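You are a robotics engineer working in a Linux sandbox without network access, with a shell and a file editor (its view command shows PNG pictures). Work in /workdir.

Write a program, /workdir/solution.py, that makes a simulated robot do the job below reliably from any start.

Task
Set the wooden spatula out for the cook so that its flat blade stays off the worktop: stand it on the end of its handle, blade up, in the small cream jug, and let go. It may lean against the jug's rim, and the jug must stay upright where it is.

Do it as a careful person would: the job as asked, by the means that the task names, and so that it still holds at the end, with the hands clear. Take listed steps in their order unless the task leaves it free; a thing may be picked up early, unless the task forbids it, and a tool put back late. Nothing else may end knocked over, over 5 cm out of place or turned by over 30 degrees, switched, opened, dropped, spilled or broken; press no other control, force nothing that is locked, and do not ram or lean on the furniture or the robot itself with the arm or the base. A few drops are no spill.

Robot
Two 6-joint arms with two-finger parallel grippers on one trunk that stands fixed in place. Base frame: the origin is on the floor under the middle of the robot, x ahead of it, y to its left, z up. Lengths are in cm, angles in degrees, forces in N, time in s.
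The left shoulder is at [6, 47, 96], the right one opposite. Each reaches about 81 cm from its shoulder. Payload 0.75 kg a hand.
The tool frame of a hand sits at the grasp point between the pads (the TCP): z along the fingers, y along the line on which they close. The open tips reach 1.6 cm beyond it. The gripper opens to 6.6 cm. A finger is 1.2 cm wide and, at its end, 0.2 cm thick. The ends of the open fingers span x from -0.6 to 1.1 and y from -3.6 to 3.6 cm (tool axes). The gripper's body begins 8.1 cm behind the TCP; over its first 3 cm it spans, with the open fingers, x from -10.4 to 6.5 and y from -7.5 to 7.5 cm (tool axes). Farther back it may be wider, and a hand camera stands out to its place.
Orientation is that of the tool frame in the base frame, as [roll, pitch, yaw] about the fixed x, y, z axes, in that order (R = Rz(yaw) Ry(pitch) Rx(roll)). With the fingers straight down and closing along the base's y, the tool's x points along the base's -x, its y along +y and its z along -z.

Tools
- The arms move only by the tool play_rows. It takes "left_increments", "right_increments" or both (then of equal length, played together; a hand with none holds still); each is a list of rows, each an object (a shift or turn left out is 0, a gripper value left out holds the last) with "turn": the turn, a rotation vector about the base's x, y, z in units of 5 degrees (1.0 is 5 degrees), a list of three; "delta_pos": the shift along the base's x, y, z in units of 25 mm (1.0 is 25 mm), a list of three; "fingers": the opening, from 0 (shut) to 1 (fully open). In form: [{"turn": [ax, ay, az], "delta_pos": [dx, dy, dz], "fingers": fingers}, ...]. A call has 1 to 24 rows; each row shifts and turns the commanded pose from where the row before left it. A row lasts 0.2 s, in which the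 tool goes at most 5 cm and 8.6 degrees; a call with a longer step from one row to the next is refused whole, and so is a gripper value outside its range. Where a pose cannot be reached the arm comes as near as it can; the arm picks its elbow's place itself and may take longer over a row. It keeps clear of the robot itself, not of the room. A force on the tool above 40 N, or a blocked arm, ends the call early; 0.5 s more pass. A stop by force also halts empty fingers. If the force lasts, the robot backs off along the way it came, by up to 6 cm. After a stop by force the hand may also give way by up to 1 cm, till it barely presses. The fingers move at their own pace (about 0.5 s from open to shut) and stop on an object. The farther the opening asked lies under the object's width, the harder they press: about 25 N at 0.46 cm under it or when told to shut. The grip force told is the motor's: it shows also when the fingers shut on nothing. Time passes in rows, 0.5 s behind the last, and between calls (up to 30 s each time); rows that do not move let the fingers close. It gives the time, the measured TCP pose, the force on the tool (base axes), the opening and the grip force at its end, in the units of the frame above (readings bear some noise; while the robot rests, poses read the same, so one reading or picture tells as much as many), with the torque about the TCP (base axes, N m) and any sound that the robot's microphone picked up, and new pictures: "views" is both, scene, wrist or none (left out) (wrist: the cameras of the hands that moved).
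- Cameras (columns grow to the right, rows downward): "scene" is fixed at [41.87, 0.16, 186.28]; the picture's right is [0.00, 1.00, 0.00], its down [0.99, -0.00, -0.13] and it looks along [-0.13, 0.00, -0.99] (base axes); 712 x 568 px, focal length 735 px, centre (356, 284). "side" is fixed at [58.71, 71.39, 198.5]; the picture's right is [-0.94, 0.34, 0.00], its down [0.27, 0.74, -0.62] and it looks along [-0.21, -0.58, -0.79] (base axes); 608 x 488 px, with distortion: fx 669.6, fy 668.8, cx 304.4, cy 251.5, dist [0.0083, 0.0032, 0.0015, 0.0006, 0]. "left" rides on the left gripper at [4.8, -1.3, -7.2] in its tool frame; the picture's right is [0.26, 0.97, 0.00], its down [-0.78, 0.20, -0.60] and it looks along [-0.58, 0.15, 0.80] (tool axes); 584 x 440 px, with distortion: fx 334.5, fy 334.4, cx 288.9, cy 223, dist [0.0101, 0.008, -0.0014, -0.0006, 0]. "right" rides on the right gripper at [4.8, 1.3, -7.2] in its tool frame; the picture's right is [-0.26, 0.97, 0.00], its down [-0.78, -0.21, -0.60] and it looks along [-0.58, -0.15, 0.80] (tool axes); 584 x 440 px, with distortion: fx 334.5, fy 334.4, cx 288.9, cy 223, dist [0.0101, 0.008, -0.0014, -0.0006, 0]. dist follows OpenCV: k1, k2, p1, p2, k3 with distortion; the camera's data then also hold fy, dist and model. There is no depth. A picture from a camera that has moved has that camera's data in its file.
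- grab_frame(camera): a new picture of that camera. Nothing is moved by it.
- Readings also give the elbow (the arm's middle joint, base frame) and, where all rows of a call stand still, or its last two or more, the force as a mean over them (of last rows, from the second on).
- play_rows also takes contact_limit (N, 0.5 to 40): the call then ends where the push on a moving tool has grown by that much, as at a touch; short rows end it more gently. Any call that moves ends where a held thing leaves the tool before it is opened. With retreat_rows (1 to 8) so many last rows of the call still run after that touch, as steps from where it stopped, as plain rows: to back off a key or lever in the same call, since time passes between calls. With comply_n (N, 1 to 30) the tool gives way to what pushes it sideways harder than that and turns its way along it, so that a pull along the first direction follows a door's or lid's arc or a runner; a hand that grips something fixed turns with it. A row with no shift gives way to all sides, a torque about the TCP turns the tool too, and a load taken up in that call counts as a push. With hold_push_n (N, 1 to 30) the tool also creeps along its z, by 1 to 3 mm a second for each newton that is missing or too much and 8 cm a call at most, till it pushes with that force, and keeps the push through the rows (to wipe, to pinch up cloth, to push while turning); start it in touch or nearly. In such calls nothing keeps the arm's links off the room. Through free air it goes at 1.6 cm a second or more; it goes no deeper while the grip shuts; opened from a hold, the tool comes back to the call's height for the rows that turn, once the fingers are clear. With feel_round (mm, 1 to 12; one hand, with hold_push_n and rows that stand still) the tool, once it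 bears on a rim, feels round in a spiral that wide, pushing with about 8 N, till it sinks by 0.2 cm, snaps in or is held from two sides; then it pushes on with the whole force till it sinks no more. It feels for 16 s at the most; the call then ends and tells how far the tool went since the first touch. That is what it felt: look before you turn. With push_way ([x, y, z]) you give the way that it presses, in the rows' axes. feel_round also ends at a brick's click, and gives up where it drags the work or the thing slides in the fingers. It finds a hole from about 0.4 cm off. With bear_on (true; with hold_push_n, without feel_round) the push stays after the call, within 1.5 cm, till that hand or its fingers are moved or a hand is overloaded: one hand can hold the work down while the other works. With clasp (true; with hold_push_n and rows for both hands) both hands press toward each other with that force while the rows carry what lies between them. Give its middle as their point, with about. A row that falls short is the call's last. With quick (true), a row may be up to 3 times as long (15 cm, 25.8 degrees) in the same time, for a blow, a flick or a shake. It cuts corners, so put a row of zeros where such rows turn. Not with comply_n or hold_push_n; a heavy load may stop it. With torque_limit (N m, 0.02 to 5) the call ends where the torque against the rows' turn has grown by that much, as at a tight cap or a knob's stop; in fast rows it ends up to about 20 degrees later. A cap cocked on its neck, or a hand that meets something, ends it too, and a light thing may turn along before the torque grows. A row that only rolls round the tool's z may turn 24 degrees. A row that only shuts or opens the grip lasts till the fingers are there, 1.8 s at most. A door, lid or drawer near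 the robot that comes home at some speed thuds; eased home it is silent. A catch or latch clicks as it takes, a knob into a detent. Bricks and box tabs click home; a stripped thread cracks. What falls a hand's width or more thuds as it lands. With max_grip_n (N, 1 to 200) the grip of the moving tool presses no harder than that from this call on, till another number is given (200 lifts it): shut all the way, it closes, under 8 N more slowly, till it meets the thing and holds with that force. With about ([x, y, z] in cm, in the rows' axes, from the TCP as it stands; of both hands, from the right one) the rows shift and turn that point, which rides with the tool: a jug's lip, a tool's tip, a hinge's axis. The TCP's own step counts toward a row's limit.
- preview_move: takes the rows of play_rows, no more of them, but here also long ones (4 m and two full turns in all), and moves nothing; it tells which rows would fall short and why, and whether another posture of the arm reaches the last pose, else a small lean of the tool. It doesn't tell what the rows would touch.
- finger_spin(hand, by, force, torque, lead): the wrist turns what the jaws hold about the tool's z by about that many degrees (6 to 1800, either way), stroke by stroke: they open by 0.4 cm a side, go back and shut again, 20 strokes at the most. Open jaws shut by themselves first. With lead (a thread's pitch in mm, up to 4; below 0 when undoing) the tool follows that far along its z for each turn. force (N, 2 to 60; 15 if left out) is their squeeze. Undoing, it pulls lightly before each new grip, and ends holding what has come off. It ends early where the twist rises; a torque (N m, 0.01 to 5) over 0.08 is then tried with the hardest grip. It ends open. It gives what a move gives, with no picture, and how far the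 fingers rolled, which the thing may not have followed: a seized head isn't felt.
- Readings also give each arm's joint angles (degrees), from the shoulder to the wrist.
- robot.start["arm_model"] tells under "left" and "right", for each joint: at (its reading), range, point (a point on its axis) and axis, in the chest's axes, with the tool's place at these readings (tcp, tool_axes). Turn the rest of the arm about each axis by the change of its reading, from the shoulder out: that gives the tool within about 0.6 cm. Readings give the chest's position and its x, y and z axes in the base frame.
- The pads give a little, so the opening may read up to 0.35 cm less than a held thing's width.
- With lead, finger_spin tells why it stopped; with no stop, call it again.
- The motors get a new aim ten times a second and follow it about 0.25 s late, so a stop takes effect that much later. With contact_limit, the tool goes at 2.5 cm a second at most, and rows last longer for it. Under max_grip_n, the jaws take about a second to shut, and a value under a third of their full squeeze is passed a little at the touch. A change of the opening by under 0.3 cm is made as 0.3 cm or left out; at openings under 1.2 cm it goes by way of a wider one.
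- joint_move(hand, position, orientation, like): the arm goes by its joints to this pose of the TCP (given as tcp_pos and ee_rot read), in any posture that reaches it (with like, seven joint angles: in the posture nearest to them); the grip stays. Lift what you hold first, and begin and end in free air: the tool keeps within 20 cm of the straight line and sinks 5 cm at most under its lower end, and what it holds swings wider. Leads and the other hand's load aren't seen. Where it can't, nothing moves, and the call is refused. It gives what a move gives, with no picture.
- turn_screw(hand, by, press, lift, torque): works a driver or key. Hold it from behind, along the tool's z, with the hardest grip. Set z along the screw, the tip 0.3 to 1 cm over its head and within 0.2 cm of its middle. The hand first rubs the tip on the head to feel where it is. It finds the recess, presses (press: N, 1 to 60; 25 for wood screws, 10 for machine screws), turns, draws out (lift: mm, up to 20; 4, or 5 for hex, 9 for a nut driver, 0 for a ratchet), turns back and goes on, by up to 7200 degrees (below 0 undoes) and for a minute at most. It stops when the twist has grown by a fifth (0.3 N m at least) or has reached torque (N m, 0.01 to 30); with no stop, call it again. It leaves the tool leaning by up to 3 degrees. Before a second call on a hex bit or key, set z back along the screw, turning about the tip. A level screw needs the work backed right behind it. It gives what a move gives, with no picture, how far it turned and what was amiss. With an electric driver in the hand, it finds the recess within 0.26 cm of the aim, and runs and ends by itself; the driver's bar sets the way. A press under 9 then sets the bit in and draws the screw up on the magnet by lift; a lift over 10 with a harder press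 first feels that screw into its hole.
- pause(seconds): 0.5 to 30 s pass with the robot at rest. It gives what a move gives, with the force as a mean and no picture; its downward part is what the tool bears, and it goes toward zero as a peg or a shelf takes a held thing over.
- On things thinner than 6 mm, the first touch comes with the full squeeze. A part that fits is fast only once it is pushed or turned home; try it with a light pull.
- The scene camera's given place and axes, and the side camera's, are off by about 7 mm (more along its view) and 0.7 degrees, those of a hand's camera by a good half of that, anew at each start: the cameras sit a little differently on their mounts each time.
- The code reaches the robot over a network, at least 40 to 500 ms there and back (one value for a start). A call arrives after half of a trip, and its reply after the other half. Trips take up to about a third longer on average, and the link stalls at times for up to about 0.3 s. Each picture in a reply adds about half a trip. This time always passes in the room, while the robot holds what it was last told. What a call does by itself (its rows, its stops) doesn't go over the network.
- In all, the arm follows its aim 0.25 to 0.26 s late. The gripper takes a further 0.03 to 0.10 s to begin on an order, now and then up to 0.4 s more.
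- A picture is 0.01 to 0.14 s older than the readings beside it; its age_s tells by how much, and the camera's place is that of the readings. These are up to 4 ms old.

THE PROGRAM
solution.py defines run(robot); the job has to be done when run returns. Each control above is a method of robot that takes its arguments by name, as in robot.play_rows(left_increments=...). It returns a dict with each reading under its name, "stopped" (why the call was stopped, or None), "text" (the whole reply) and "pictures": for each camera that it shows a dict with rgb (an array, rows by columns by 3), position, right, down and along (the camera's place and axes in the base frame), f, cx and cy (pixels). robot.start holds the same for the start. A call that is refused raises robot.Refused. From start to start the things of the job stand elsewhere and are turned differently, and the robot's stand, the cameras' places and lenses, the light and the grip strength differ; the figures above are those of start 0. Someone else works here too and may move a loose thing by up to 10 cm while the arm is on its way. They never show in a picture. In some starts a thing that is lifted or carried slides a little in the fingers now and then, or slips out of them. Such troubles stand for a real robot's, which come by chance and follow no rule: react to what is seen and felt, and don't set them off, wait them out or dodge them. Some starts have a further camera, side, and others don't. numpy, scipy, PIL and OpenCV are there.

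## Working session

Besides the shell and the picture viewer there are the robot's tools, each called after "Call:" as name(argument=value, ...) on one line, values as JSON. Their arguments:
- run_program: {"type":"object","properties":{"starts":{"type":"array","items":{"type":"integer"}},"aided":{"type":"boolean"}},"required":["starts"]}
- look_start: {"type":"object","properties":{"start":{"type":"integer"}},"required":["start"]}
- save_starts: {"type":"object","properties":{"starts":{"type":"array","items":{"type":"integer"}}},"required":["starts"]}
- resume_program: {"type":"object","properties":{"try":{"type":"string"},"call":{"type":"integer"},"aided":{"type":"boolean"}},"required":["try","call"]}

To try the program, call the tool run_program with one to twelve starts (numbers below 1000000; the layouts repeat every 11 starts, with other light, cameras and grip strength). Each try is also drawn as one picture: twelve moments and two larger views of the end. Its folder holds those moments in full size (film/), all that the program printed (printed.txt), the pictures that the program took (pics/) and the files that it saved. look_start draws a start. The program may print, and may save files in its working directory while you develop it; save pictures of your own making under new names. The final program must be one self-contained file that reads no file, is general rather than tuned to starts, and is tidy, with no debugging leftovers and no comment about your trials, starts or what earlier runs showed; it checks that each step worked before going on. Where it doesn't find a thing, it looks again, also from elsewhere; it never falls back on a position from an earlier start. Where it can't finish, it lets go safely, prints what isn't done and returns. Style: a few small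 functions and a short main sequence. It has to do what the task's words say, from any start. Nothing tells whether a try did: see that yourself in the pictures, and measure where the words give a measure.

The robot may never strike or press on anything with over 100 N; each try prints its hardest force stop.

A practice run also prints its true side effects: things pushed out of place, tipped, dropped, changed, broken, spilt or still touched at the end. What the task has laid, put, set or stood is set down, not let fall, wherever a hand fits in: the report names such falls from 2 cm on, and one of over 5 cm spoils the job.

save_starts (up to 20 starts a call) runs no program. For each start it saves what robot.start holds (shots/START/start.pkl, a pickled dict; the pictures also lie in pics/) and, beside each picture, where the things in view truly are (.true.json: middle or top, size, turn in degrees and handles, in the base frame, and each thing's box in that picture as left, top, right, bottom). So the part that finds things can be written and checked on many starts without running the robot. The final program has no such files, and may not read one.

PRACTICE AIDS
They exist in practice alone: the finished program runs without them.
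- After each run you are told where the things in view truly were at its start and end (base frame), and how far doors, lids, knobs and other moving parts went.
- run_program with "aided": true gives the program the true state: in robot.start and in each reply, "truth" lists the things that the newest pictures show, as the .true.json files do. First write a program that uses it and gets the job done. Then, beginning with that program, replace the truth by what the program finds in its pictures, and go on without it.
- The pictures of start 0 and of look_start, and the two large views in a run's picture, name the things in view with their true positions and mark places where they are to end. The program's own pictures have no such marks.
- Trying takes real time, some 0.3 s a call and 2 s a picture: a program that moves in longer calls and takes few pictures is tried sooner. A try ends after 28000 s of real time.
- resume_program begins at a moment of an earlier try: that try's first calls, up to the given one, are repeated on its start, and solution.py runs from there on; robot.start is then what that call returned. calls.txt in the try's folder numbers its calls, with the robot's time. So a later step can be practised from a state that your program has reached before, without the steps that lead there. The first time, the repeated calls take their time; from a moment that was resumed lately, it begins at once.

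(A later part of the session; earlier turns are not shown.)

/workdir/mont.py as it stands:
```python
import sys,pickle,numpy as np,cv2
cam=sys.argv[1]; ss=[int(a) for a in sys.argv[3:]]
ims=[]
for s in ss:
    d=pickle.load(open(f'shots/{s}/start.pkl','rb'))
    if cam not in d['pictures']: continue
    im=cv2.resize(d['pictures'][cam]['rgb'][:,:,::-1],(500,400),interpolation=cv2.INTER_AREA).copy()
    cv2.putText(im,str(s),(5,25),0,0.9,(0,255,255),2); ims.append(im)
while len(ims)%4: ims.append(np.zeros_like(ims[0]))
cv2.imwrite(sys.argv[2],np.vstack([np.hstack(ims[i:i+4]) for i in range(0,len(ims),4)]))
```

View /workdir/v/m_scene.png

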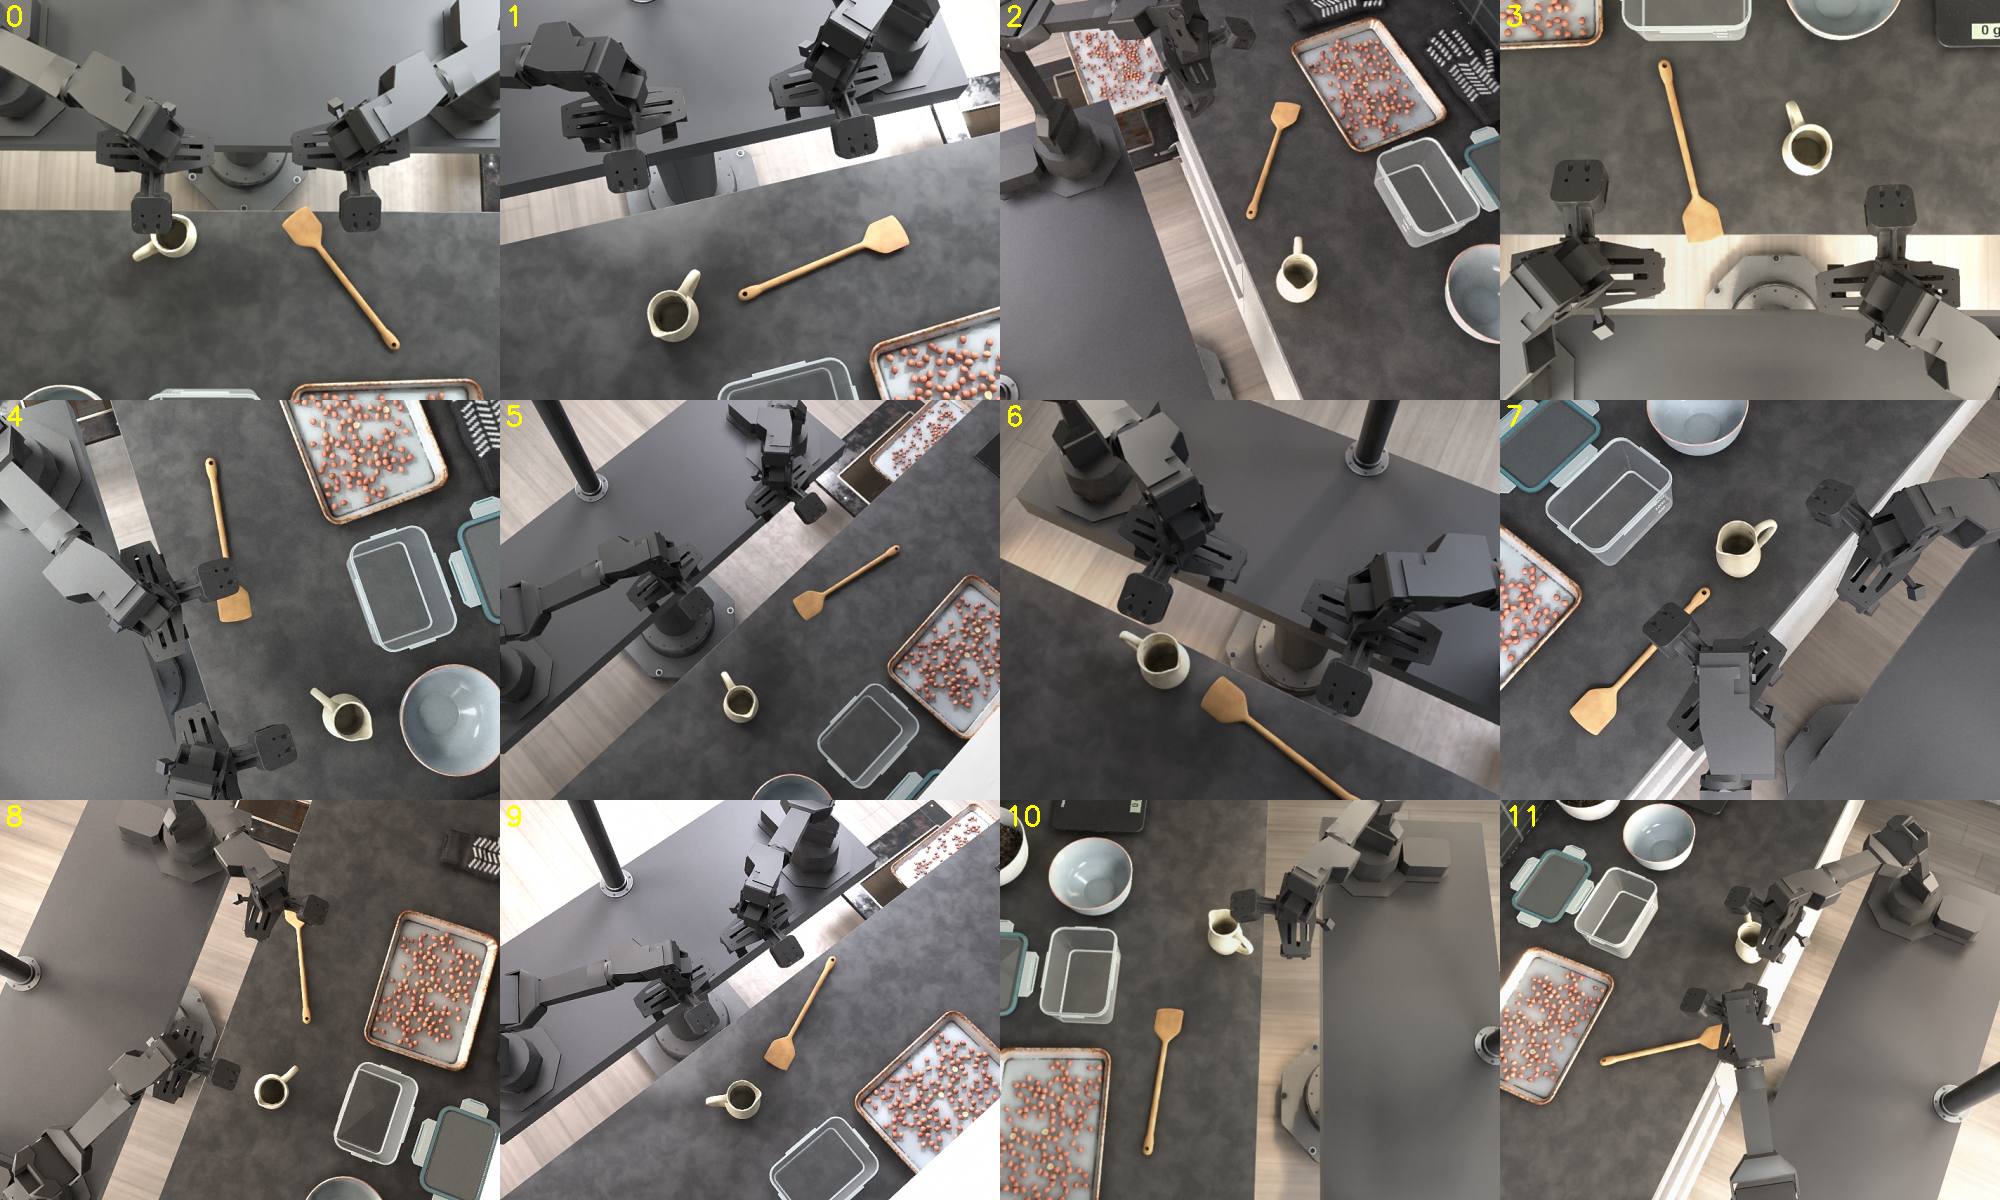

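View /workdir/v/m_side.png

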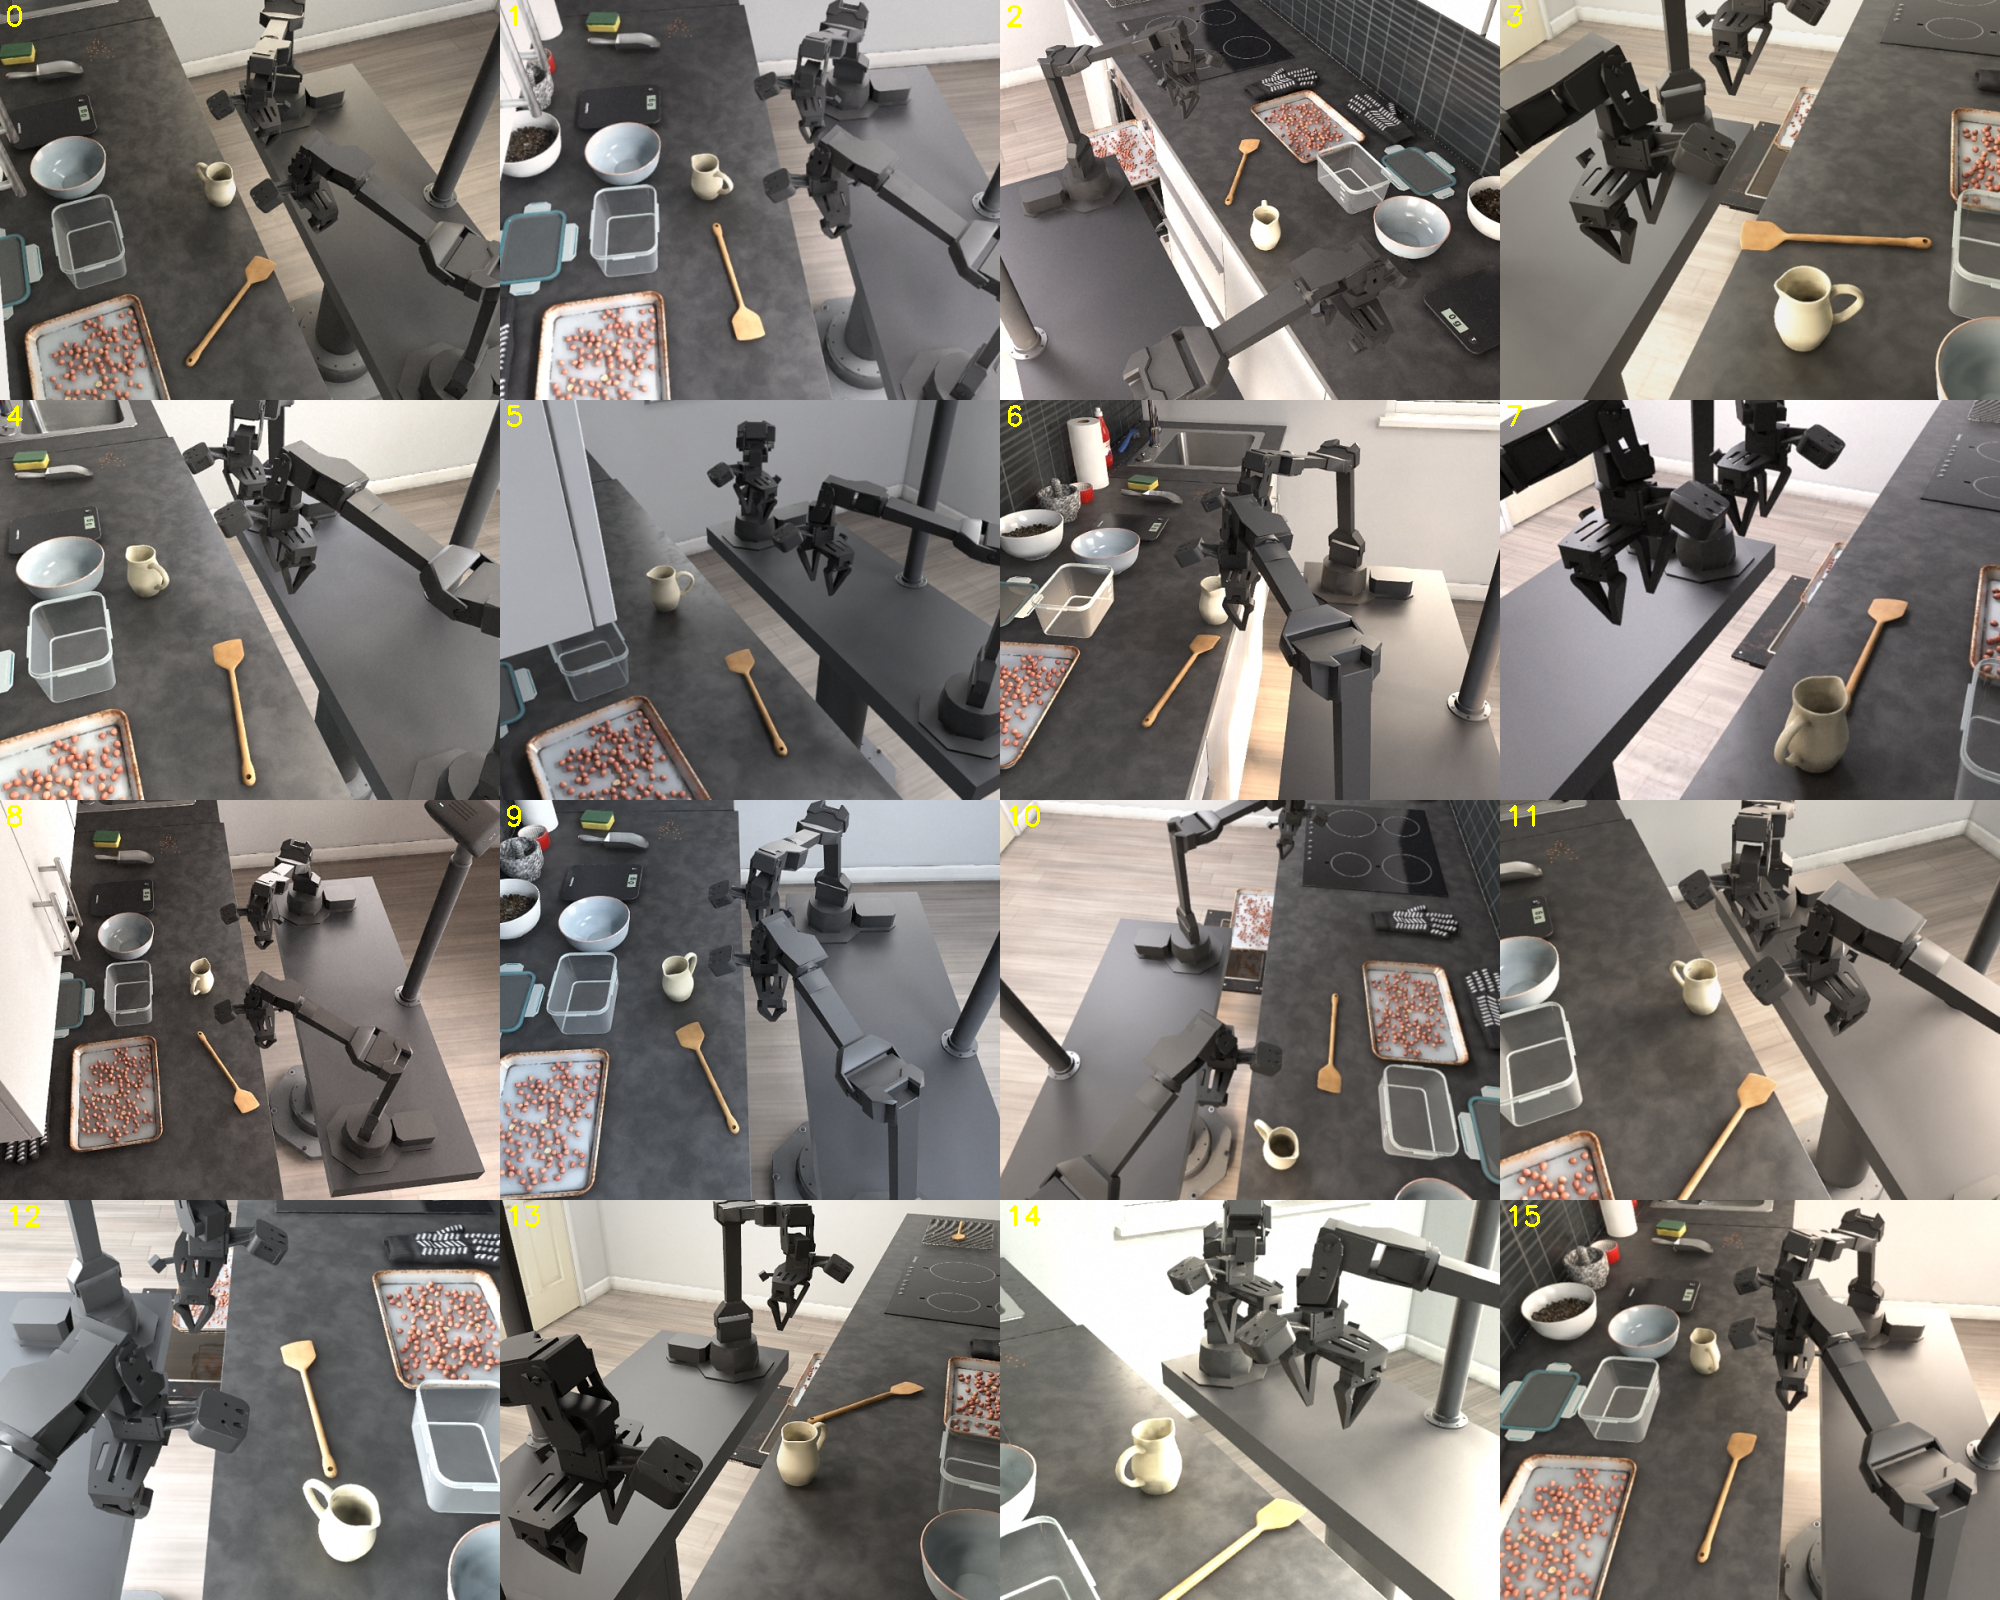

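```bash
cd /workdir; python3 mont.py left v/m_left.png 0 1 2 3 4 5 6 7 8 9 10 11;python3 mont.py right v/m_right.png 0 1 2 3 4 5 6 7 8 9 10 11
python3 -c "
import pickle,cv2,numpy as np,json
out=[]
for s,c in [(3,'side'),(12,'side'),(14,'side'),(13,'side'),(7,'side'),(3,'scene'),(1,'scene'),(6,'scene')]:
    d=pickle.load(open(f'shots/{s}/start.pkl','rb'))
    t=[t for t in json.load(open(f'shots/{s}/pics/000_{c}.true.json'))['things'] if t['name']=='milk jug' and 'box' in t][0]
    l,tp,r,b=t['box']; cx,cy=(l+r)//2,(tp+b)//2; h=max(r-l,b-tp)//2+10
    im=cv2.getRectSubPix(d['pictures'][c]['rgb'][:,:,::-1].copy(),(2*h,2*h),(cx,cy))
    out.append(cv2.resize(im,(480,480),interpolation=cv2.INTER_CUBIC))
cv2.imwrite('v/jugs.png',np.vstack([np.hstack(out[:4]),np.hstack(out[4:])]))
"
```

```text
(no output)
```

View /workdir/v/m_left.png

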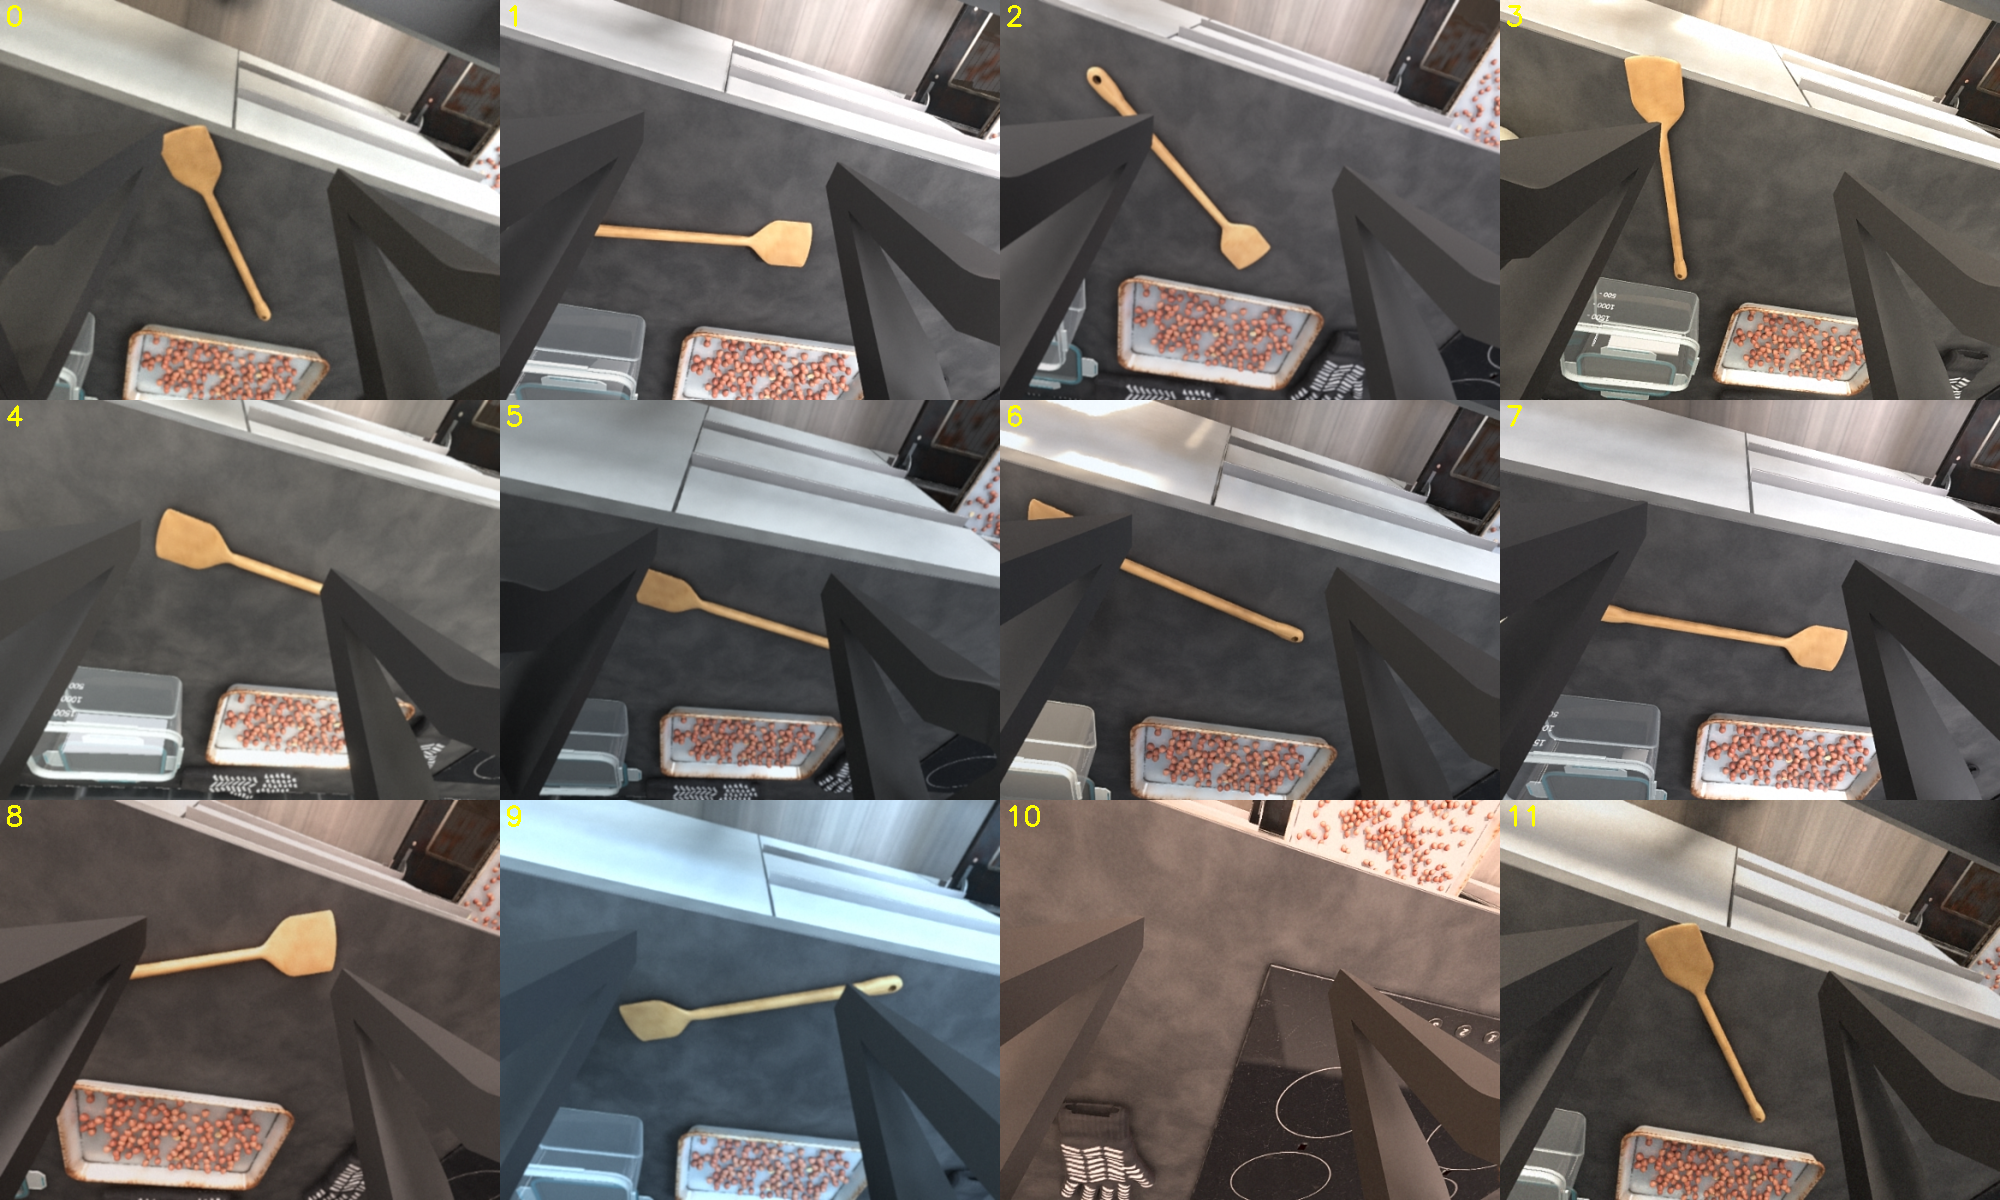

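View /workdir/v/jugs.png

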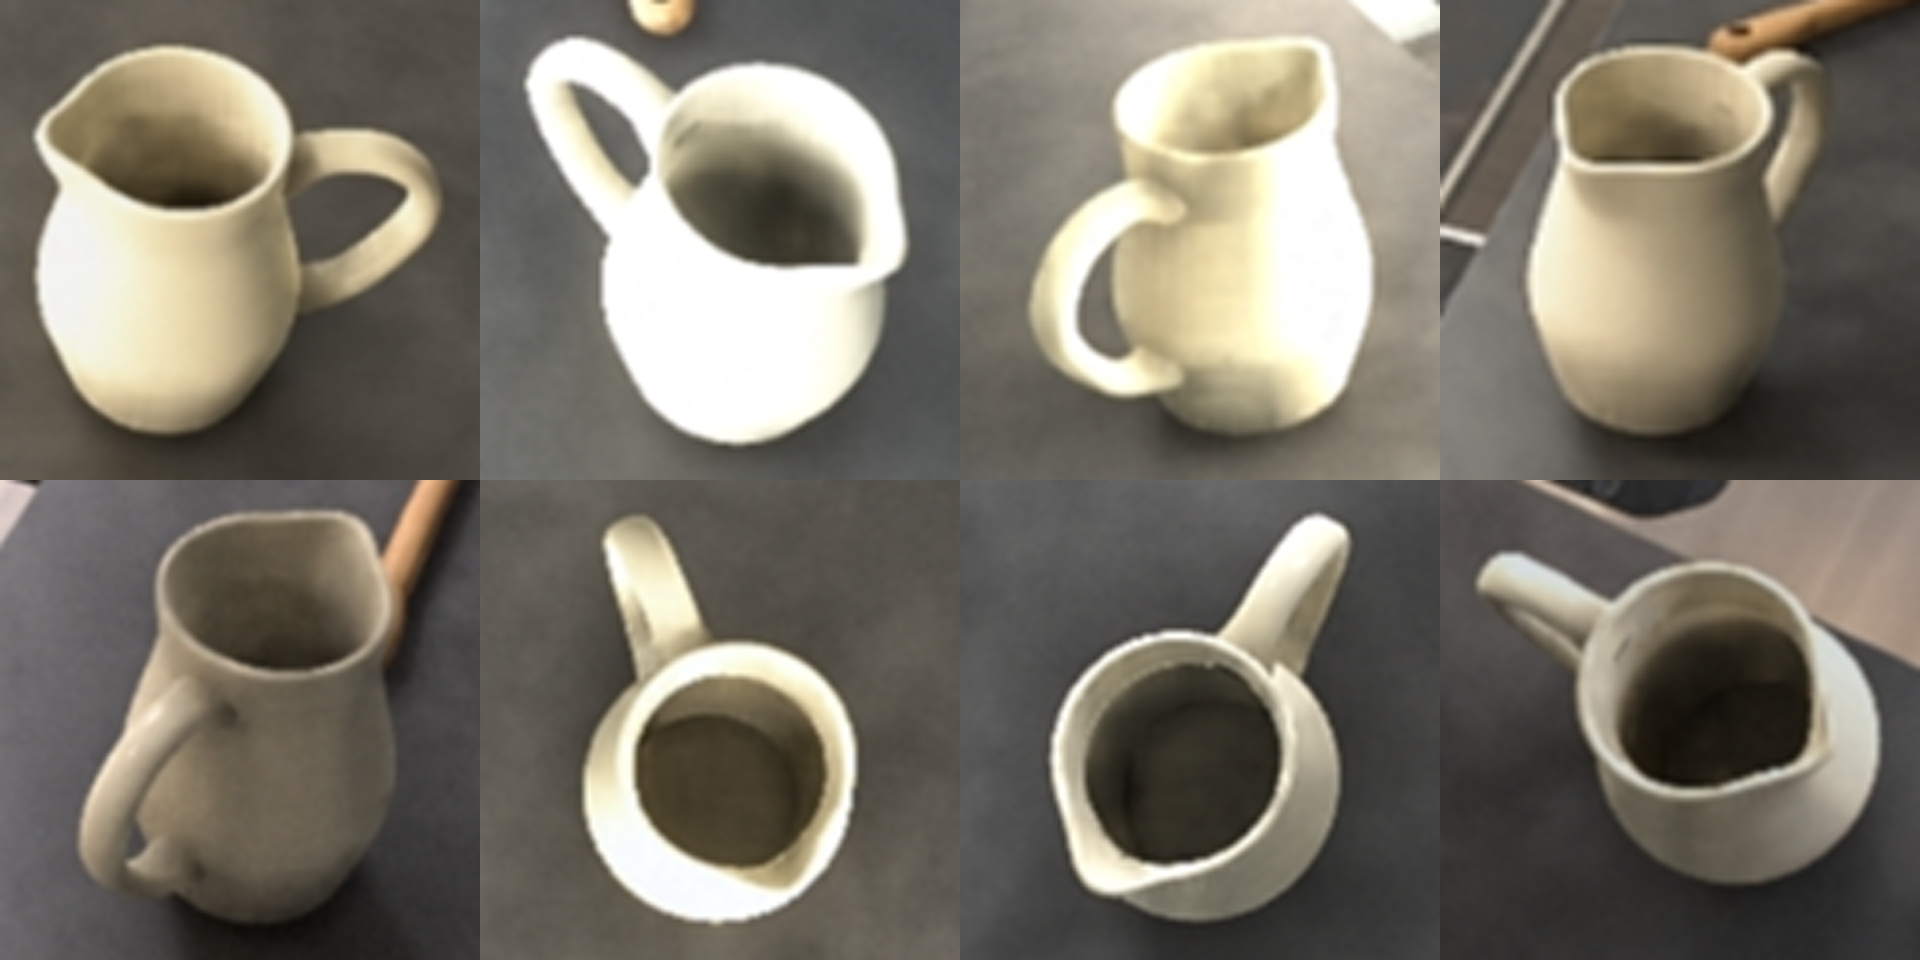

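```bash
cd /workdir; cat > kin.py <<'E'
import numpy as np
from scipy.spatial.transform import Rotation as Rot
UP=np.array([0,0,1.])
R0=np.array([[0,0,1.],[0,1,0],[-1,0,0]])
class Arm:
    def __init__(s,start,name):
        m=start['arm_model'][name]; P=np.array(m['point'])
        s.shoulder=P[1]+start['chest position']
        s.U=np.linalg.norm(P[3]-P[1]); s.F=np.linalg.norm(P[5]-P[3]); s.H=np.linalg.norm(m['tcp']-P[5])
    def ik(s,p,R):
        w=p-s.H*R[:,2]-s.shoulder; d=np.linalg.norm(w)
        c=(d*d-s.U**2-s.F**2)/(2*s.U*s.F)
        if abs(c)>1: return None
        e=np.arccos(c); az=np.arctan2(w[1],w[0])
        up=-np.arcsin(w[2]/d)-np.arctan2(s.F*np.sin(e),s.U+s.F*c)
        W=Rot.from_euler('ZY',[az,up+e]).as_matrix().T@R@R0.T
        return np.degrees(np.r_[az,up,e,Rot.from_matrix(W).as_euler('XYX')])
E
cat > feas.py <<'E'
import pickle,json,glob,numpy as np,warnings
from kin import *
def truth(s):
    th={}
    for f in glob.glob(f'shots/{s}/pics/*.true.json'):
        for t in json.load(open(f))['things']: th[(t['name'],'top' in t)]=t
    sp=th[('wooden spatula',False)]; j=th[('milk jug',False)]
    y=np.radians(j['yaw']); jp=np.array(j['centre'][:2])-1.83*np.array([np.cos(y),np.sin(y)])
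    return np.array(sp['centre']),sp['yaw'],jp,j['yaw']
if __name__=='__main__':
  d=pickle.load(open('shots/0/start.pkl','rb'))
  arms={n:Arm(d,n) for n in('left','right')}
  for n,a in arms.items():
    print(a.U,a.F,a.H,a.ik(np.array(d[n+'_tcp_pos']),Rot.from_euler('xyz',d[n+'_ee_rot'],degrees=True).as_matrix()),d[n+'_joint angles'])
  def Rin(th,s):
    t=np.radians(th); z=np.array([-np.sin(t),0,-np.cos(t)]); x=s*np.array([np.cos(t),0,-np.sin(t)])
    return np.c_[x,np.cross(z,x),z]
  for st in range(11):
    c,yaw,jp,_=truth(st)
    S=Rot.from_euler('z',yaw,degrees=True).as_matrix()
    print(st,c,yaw,jp.round(1))
    for n,arm in arms.items():
      for L in (15,18):
        row=[]
        for th in (-30,-20,-10,0,10,20,30):
            Ri=Rin(th,1); off=np.array([L,0,0])-1.1*Ri[:,2]
            q=arm.ik(c-14.85*S[:,0]+S@off+[0,0,3],S@Ri)
            best=-1
            r=jp-arm.shoulder[:2]; az=np.degrees(np.arctan2(r[1],r[0]))
            for lean in (10,):
                U=Rot.from_euler('ZY',[az,-90-lean],degrees=True).as_matrix()
                q2=arm.ik(np.r_[jp,105]+U@off,U@Ri)
            row.append(f"{th}:{'--' if q is None else int(q[2])}/{'--' if q2 is None else int(q2[2])}({'--' if q2 is None else int(q2[4])})")
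        if any(':--' not in r for r in row): print('   ',n,L,'  '.join(row))
E
python3 feas.py
```

```text
30.584978339047424 30.000036666644263 19.971572296642044 [-5.95779870e+01 -7.00435105e+01  5.66644308e+01  4.65246237e-02
  1.04048373e+02 -5.95653863e+01] [59.6, 8.7, 0.0, 67.9, 0.0, 104.1, 59.5]
30.585754854180074 29.99339593977314 19.98130376126643 [ 5.98301948e+01 -6.65397723e+01  5.17579201e+01 -4.49807190e-02
  1.05451263e+02  5.97168935e+01] [59.8, 12.2, 0.0, 63.0, 0.0, 105.4, 59.7]
0 [44.4 17.8 92.9] -143.0 [ 36.9 -12.2]
    left 15 -30:49/71(64)  -20:52/75(52)  -10:56/77(38)  0:59/75(23)  10:62/71(7)  20:66/64(9)  30:69/53(27)
    left 18 -30:54/71(60)  -20:56/74(48)  -10:59/75(34)  0:62/73(18)  10:64/67(2)  20:67/59(15)  30:69/47(33)
1 [47.5 19.1 92.9] 99.0 [50.8 -6.3]
    left 15 -30:9/61(59)  -20:30/66(48)  -10:42/68(35)  0:53/67(20)  10:62/62(4)  20:70/54(13)  30:77/42(31)
    left 18 -30:32/61(56)  -20:42/65(44)  -10:52/66(30)  0:60/64(15)  10:68/58(0)  20:75/49(18)  30:82/34(38)
2 [45.8 24.6 92.9] 51.0 [39.  -3.7]
    left 15 -30:73/89(71)  -20:71/92(58)  -10:69/93(43)  0:67/91(27)  10:65/87(11)  20:63/80(5)  30:62/71(22)
    left 18 -30:73/88(67)  -20:71/91(53)  -10:68/91(38)  0:65/88(22)  10:63/83(6)  20:60/76(11)  30:57/66(28)
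3 [45.4 16.2 92.9] -166.0 [45. -3.]
    left 15 -30:18/81(68)  -20:32/85(55)  -10:43/86(41)  0:53/84(26)  10:61/80(9)  20:69/73(7)  30:75/64(24)
    left 18 -30:34/81(64)  -20:43/84(51)  -10:52/84(36)  0:59/81(21)  10:66/76(4)  20:73/69(12)  30:79/58(30)
4 [38.6 20.9 92.9] -99.0 [ 48.6 -15.1]
    left 15 -30:92/36(48)  -20:88/44(38)  -10:83/47(26)  0:78/46(12)  10:73/40(4)  20:69/28(23)  30:64/--(--)
    left 18 -30:90/36(44)  -20:85/43(35)  -10:80/45(22)  0:74/42(7)  10:68/35(9)  20:62/18(31)  30:57/--(--)
5 [47.2 27.3 92.9] -101.0 [ 51.1 -12.2]
    left 15 -30:75/41(50)  -20:73/48(40)  -10:70/51(28)  0:67/50(13)  10:64/44(2)  20:61/33(21)  30:59/3(48)
    left 18 -30:75/41(47)  -20:72/47(36)  -10:68/49(24)  0:65/46(9)  10:61/40(7)  20:57/26(27)  30:53/--(--)
6 [39.9  8.9 92.9] -102.0 [ 36.8 -13. ]
    left 15 -30:71/69(63)  -20:64/73(51)  -10:57/75(37)  0:48/73(22)  10:38/69(6)  20:25/62(10)  30:--/51(28)
    left 18 -30:67/69(59)  -20:59/72(47)  -10:50/73(33)  0:39/71(18)  10:25/65(1)  20:--/57(15)  30:--/45(34)
    right 15 -30:--/122(81)  -20:--/124(65)  -10:--/123(47)  0:--/120(29)  10:--/115(11)  20:--/108(5)  30:31/100(22)
    right 18 -30:--/121(75)  -20:--/122(58)  -10:--/120(40)  0:--/116(22)  10:--/110(5)  20:25/103(11)  30:46/94(27)
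7 [49.7 18.5 92.9] 89.0 [48.7 -3.7]
    left 15 -30:--/73(64)  -20:20/77(52)  -10:34/78(38)  0:44/76(23)  10:52/72(7)  20:59/65(9)  30:66/54(27)
    left 18 -30:23/72(60)  -20:34/75(48)  -10:42/76(34)  0:50/74(18)  10:57/69(2)  20:63/60(14)  30:69/49(33)
8 [43.2 25.6 92.9] 115.0 [47.1 -5.4]
    left 15 -30:50/72(64)  -20:59/76(52)  -10:67/77(38)  0:76/76(23)  10:84/71(7)  20:92/64(9)  30:99/53(27)
    left 18 -30:60/71(60)  -20:67/74(48)  -10:75/75(34)  0:82/73(18)  10:89/68(2)  20:97/60(15)  30:103/48(33)
9 [40.3 13.4 92.9] -68.0 [ 48.  -10.9]
    left 15 -30:90/54(56)  -20:80/60(45)  -10:70/62(32)  0:59/61(18)  10:47/56(2)  20:31/47(15)  30:--/33(35)
    left 18 -30:83/54(53)  -20:73/59(41)  -10:62/60(28)  0:49/58(13)  10:32/52(2)  20:--/42(21)  30:--/23(42)
10 [52.2 12.1 92.9] -94.0 [ 40.4 -18.6]
    left 15 -30:44/43(51)  -20:34/50(41)  -10:18/52(28)  0:--/51(14)  10:--/46(2)  20:--/35(20)  30:--/11(45)
    left 18 -30:38/42(48)  -20:24/48(37)  -10:--/50(24)  0:--/48(9)  10:--/41(7)  20:--/28(26)  30:--/--(--)
```

```bash
cd /workdir; mkdir -p dev; cat > dev/base.py <<'E'
import pickle
import numpy as np
from scipy.spatial.transform import Rotation as Rot
UP=np.array([0,0,1.])
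R0=np.array([[0,0,1.],[0,1,0],[-1,0,0]])
TABLE=92.3
LOG=[]
class Arm:
    def __init__(s,robot,name):
        s.robot=robot; s.name=name
        start=robot.start
        m=start['arm_model'][name]; P=np.array(m['point'])
        s.shoulder=P[1]+start['chest position']
        s.U=np.linalg.norm(P[3]-P[1]); s.F=np.linalg.norm(P[5]-P[3]); s.H=np.linalg.norm(m['tcp']-P[5])
        s.read(start); s.cp,s.cR=s.p,s.R
    def read(s,r):
        n=s.name
        s.p=np.array(r[n+'_tcp_pos']); s.R=Rot.from_euler('xyz',r[n+'_ee_rot'],degrees=True).as_matrix(); s.r=r
    def ik(s,p,R):
        w=p-s.H*R[:,2]-s.shoulder; d=np.linalg.norm(w)
        c=(d*d-s.U**2-s.F**2)/(2*s.U*s.F)
        if abs(c)>1: return None
        e=np.arccos(c); az=np.arctan2(w[1],w[0])
        up=-np.arcsin(w[2]/d)-np.arctan2(s.F*np.sin(e),s.U+s.F*c)
        W=Rot.from_euler('ZY',[az,up+e]).as_matrix().T@R@R0.T
        return np.degrees(np.r_[az,up,e,Rot.from_matrix(W).as_euler('XYX')])
    def fk(s,q):
        a=Rot.from_euler('ZY',q[:2],degrees=True).as_matrix(); f=Rot.from_euler('ZY',[q[0],q[1]+q[2]],degrees=True).as_matrix()
        R=f@Rot.from_euler('XYX',q[3:],degrees=True).as_matrix()@R0
        return s.shoulder+s.U*a[:,0]+s.F*f[:,0]+s.H*R[:,2],R
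    def play(s,rows,tag='',**kw):
        r=s.robot.play_rows(**{s.name+'_increments':rows},**kw); s.read(r); n=s.name
        LOG.append((tag,r))
        print(f"{tag:10s} t={r['t']} {n} p={s.p} err={(s.p-s.cp).round(2)} rot={np.degrees(Rot.from_matrix(s.R@s.cR.T).as_rotvec()).round(1)} F={r[n+'_wrist_force']} gap={r[n+'_finger_gap']} gf={r[n+'_finger_force']} q={r[n+'_joint angles']} stop={r['stopped']}")
        return r
    def follow(s,poses,tag='',**kw):
        for i in range(0,len(poses),24):
            rows=[]
            for p,R in poses[i:i+24]:
                rows.append({'delta_pos':((p-s.cp)/2.5).tolist(),'turn':(np.degrees(Rot.from_matrix(R@s.cR.T).as_rotvec())/5).tolist()}); s.cp,s.cR=p,R
            k=dict(kw)
            if i+24<len(poses): k.pop('views',None)
            r=s.play(rows,tag,**k)
        return r
    def line(s,p,R=None,step=2.5,tag='',**kw):
        R=s.cR if R is None else R
        rv=Rot.from_matrix(R@s.cR.T).as_rotvec()
        n=int(max(np.linalg.norm(p-s.cp)/step,np.degrees(np.linalg.norm(rv))/5))+1
        return s.follow([(s.cp+(p-s.cp)*k/n,Rot.from_rotvec(rv*k/n).as_matrix()@s.cR) for k in range(1,n+1)],tag,**kw)
    def swing(s,p,R,tag='',bump=0,**kw):
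        a,b=s.ik(s.cp,s.cR),s.ik(p,R)
        print('swing',a.round(),b.round())
        n=int(np.abs(b-a).max()/4)+1
        while True:
            P=[s.fk(a+(b-a)*k/n) for k in range(n+1)]
            P=[(x+UP*bump*np.sin(np.pi*k/n),y) for k,(x,y) in enumerate(P)]
            if max(max(np.linalg.norm(u[0]-v[0])/3,np.degrees(Rot.from_matrix(u[1]@v[1].T).magnitude())/7) for u,v in zip(P,P[1:]))<1: break
            n+=1
        return s.follow(P[1:],tag,**kw)
    def grip(s,f,tag='',**kw):
        return s.play([{'fingers':f},{},{}],tag,**kw)
def Rin(th,s):
    t=np.radians(th); z=np.array([-np.sin(t),0,-np.cos(t)]); x=s*np.array([np.cos(t),0,-np.sin(t)])
    return np.c_[x,np.cross(z,x),z]
def thing(r,name):
    for t in r.get('truth',[]) if isinstance(r.get('truth',[]),list) else r['truth']['things']:
        if t['name']==name and 'centre' in t: return t
def show(r):
    for n in('wooden spatula','milk jug'):
        t=thing(r,n); print('     truth',t and {k:v for k,v in t.items() if k not in('box','size')})
def cam_in_tool(start,n):
    c=start['pictures'][n]; R=Rot.from_euler('xyz',start[n+'_ee_rot'],degrees=True).as_matrix()
    return R.T@(c['position']-start[n+'_tcp_pos']),R.T@np.c_[c['right'],c['down'],c['along']]
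def view_pose(start,n,target,az,el,dist):
    c,C=cam_in_tool(start,n)
    a=C[:,2]; pitch=np.degrees(np.arctan2(np.hypot(a[0],a[1]),a[2]))
    d=-Rot.from_euler('ZY',[az,-el],degrees=True).as_matrix()[:,0]
    R=Rot.align_vectors([d,UP],[a,[-1,0,0]],weights=[np.inf,1])[0].as_matrix()
    return target-dist*d-R@c,R
E
cat > dev/e1.py <<'E'
def run(robot):
    try: go(robot)
    finally: pickle.dump(LOG,open('log.pkl','wb'))
def go(robot):
    st=robot.start; LOG.append(('start',st)); print(st['truth'])
    Lf,Rt=Arm(robot,'left'),Arm(robot,'right')
    sp,j=thing(st,'wooden spatula'),thing(st,'milk jug')
    y=np.radians(j['yaw']); jp=np.array(j['centre'][:2])-1.83*np.array([np.cos(y),np.sin(y)])
    S=Rot.from_euler('z',sp['yaw'],degrees=True).as_matrix()
    L=17; Ri=Rin(10,1); off=np.array([L,0,0])-1.1*Ri[:,2]
    g=np.array(sp['centre'])-14.85*S[:,0]+S@off; R=S@Ri
    r=Lf.swing(g+12*UP,R,'hover',views='both'); show(r); print(r['text'])
    Lf.play([{},{}],'still'); Lf.play([{},{}],'still')
    r=Lf.line(g+5*UP,tag='low',views='wrist'); show(r)
    r=Lf.grip(0.6,'half')
    r=Lf.line(g+2*UP,tag='low2',views='wrist')
    for k in range(7):
        r=Lf.line(Lf.cp-0.5*UP,tag='step')
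    r=Lf.line(Lf.cp+3*UP,tag='up')
    r=Lf.line(Lf.cp-3.5*UP,step=0.3,tag='touch',contact_limit=4); print(r['text'])
    Lf.cp=Lf.p
    r=Lf.play([{},{}],'still')
    r=Lf.line(Lf.cp+0.2*UP,tag='back')
    r=Lf.grip(0,'shut',views='both'); show(r)
    r=Lf.line(Lf.cp+10*UP,step=1.5,tag='lift',views='both'); show(r)
    rr=jp-Lf.shoulder[:2]; az=np.degrees(np.arctan2(rr[1],rr[0]))
    U=Rot.from_euler('ZYX',[az,-90-5,25],degrees=True).as_matrix()
    mouth=np.r_[jp,TABLE+10]
    r=Rt.swing(*view_pose(st,'right',mouth+2*UP,255,35,32),'view1',views='wrist')
    r=Lf.swing(mouth+4*UP+U@off,U@Ri,'over',bump=6,views='both'); show(r); print('want centre',mouth+4*UP+14.85*U[:,0])
    r=Rt.play([{}],'v1',views='wrist'); show(r)
    r=Rt.swing(*view_pose(st,'right',mouth+2*UP,200,35,32),'view2',views='both'); show(r)
E
cat dev/base.py dev/e1.py > solution.py
```

```text
(no output)
```

Call:
run_program(starts=[3], aided=true)

```text
start 3: the program ran to its end; ended at 51 s after 25 calls; force stops 0; side effects: none; picture: runs/002_start3/film.png
truly, at the start (base frame, cm): wooden spatula middle [45.4, 16.2, 92.9], turned -166.0 degrees; milk jug top [45.0, -3.0, 93.1], turned 21.0 degrees; milk jug middle [46.7, -2.3, 97.3], turned 21.0 degrees
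truly, at the end (base frame, cm): wooden spatula middle [45.3, 16.8, 92.9], turned -169.0 degrees; milk jug middle [46.7, -2.3, 97.3], turned 21.0 degrees; grey-blue bowl middle [70.0, -8.1, 96.5], turned -90.0 degrees; clear clip box middle [69.0, 14.9, 96.9], turned -90.0 degrees
truly, parts that move: front lid clip turns from 0 (shut) to 90 (open) degrees: 0 at the start, 0 to 0 on the way, 0 at the end; kitchen scale tare button slides from 0 (shut) to 2 (open) mm: -0 at the start, -0 to -0 on the way, -0 at the end
': 0, 'foot_top_z': [92.3, 93.4], 'handles': [[51.3, 17.9, 92.9]]}
     truth {'name': 'milk jug', 'centre': [46.7, -2.3, 97.3], 'yaw': 21.0, 'tilt': 0, 'foot_top_z': [92.3, 102.3], 'handles': [[51.7, -0.4, 98.7]]}
swing [ 60. -63.  46.  -0. 107.  60.] [ 27. -66.  42.  23. 107. -42.]
view1      t=32.7 right p=[ 39.54 -20.25 115.72] err=[ 0.44  0.17 -1.17] rot=[-0.7  3.2 -0.1] F=[3.6, 2.6, -3.9] gap=6.59 gf=0.0 q=[28.9, 16.0, 0.0, 52.2, 22.5, 108.9, -33.4] stop=None
view1      t=33.9 right p=[ 40.34 -21.3  116.54] err=[ 0.45  0.2  -0.88] rot=[-0.6  3.2  0. ] F=[-4.5, -0.8, -10.7] gap=6.59 gf=0.1 q=[26.4, 16.0, 0.0, 50.9, 24.3, 109.6, -41.0] stop=None
swing [-44. -57.  51.   8.  91. -57.] [-64. -63.  59.  76.  37. 101.]
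over       t=39.7 left p=[ 48.76   7.52 119.76] err=[ 0.48 -0.47 -0.72] rot=[ 0.9  2.3 -0.1] F=[11.3, -16.0, 11.8] gap=0.0 gf=26.1 q=[55.1, 23.6, 0.0, 47.6, -41.8, 70.0, -50.9] stop=None
over       t=43.9 left p=[ 43.84  -2.35 121.52] err=[ 0.73 -1.06 -1.82] rot=[2.4 2.4 1.1] F=[11.2, -23.0, 6.4] gap=0.0 gf=25.8 q=[63.7, 19.1, 0.0, 66.9, -71.2, 39.6, -106.2] stop=None
     truth {'name': 'wooden spatula', 'centre': [45.3, 16.8, 92.9], 'yaw': -169.0, 'tilt': 0, 'foot_top_z': [92.3, 93.4], 'handles': [[51.3, 17.9, 92.9]]}
     truth {'name': 'milk jug', 'centre': [46.7, -2.3, 97.3], 'yaw': 21.0, 'tilt': 0, 'foot_top_z': [92.3, 102.3], 'handles': [[51.7, -0.4, 98.7]]}
want centre [ 44.19505006  -1.93566264 121.09349127]
v1         t=45.2 right p=[ 40.37 -21.44 116.93] err=[ 0.48  0.06 -0.49] rot=[-0.4  2.7 -0. ] F=[1.9, 1.9, -1.9] gap=6.59 gf=0.1 q=[26.2, 15.8, 0.0, 50.5, 24.4, 109.7, -41.1] stop=None
     truth {'name': 'wooden spatula', 'centre': [45.3, 16.8, 92.9], 'yaw': -169.0, 'tilt': 0, 'foot_top_z': [92.3, 93.4], 'handles': [[51.3, 17.9, 92.9]]}
     truth {'name': 'milk jug', 'centre': [46.7, -2.3, 97.3], 'yaw': 21.0, 'tilt': 0, 'foot_top_z': [92.3, 102.3], 'handles': [[51.7, -0.4, 98.7]]}
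swing [ 27. -66.  42.  23. 107. -42.] [ 63. -76.  56.  -5.  88.  41.]
view2      t=50.4 right p=[ 27.22  -8.92 116.81] err=[ 0.34  0.49 -0.61] rot=[-0.7  0.9  0.4] F=[10.1, 17.5, 13.0] gap=6.59 gf=0.0 q=[63.0, 4.2, 0.0, 66.6, -4.6, 88.3, 40.0] stop=None
     truth {'name': 'wooden spatula', 'centre': [45.3, 16.8, 92.9], 'yaw': -169.0, 'tilt': 0, 'foot_top_z': [92.3, 93.4], 'handles': [[51.3, 17.9, 92.9]]}
     truth {'name': 'milk jug', 'centre': [46.7, -2.3, 97.3], 'yaw': 21.0, 'tilt': 0, 'foot_top_z': [92.3, 102.3], 'handles': [[51.7, -0.4, 98.7]]}
```

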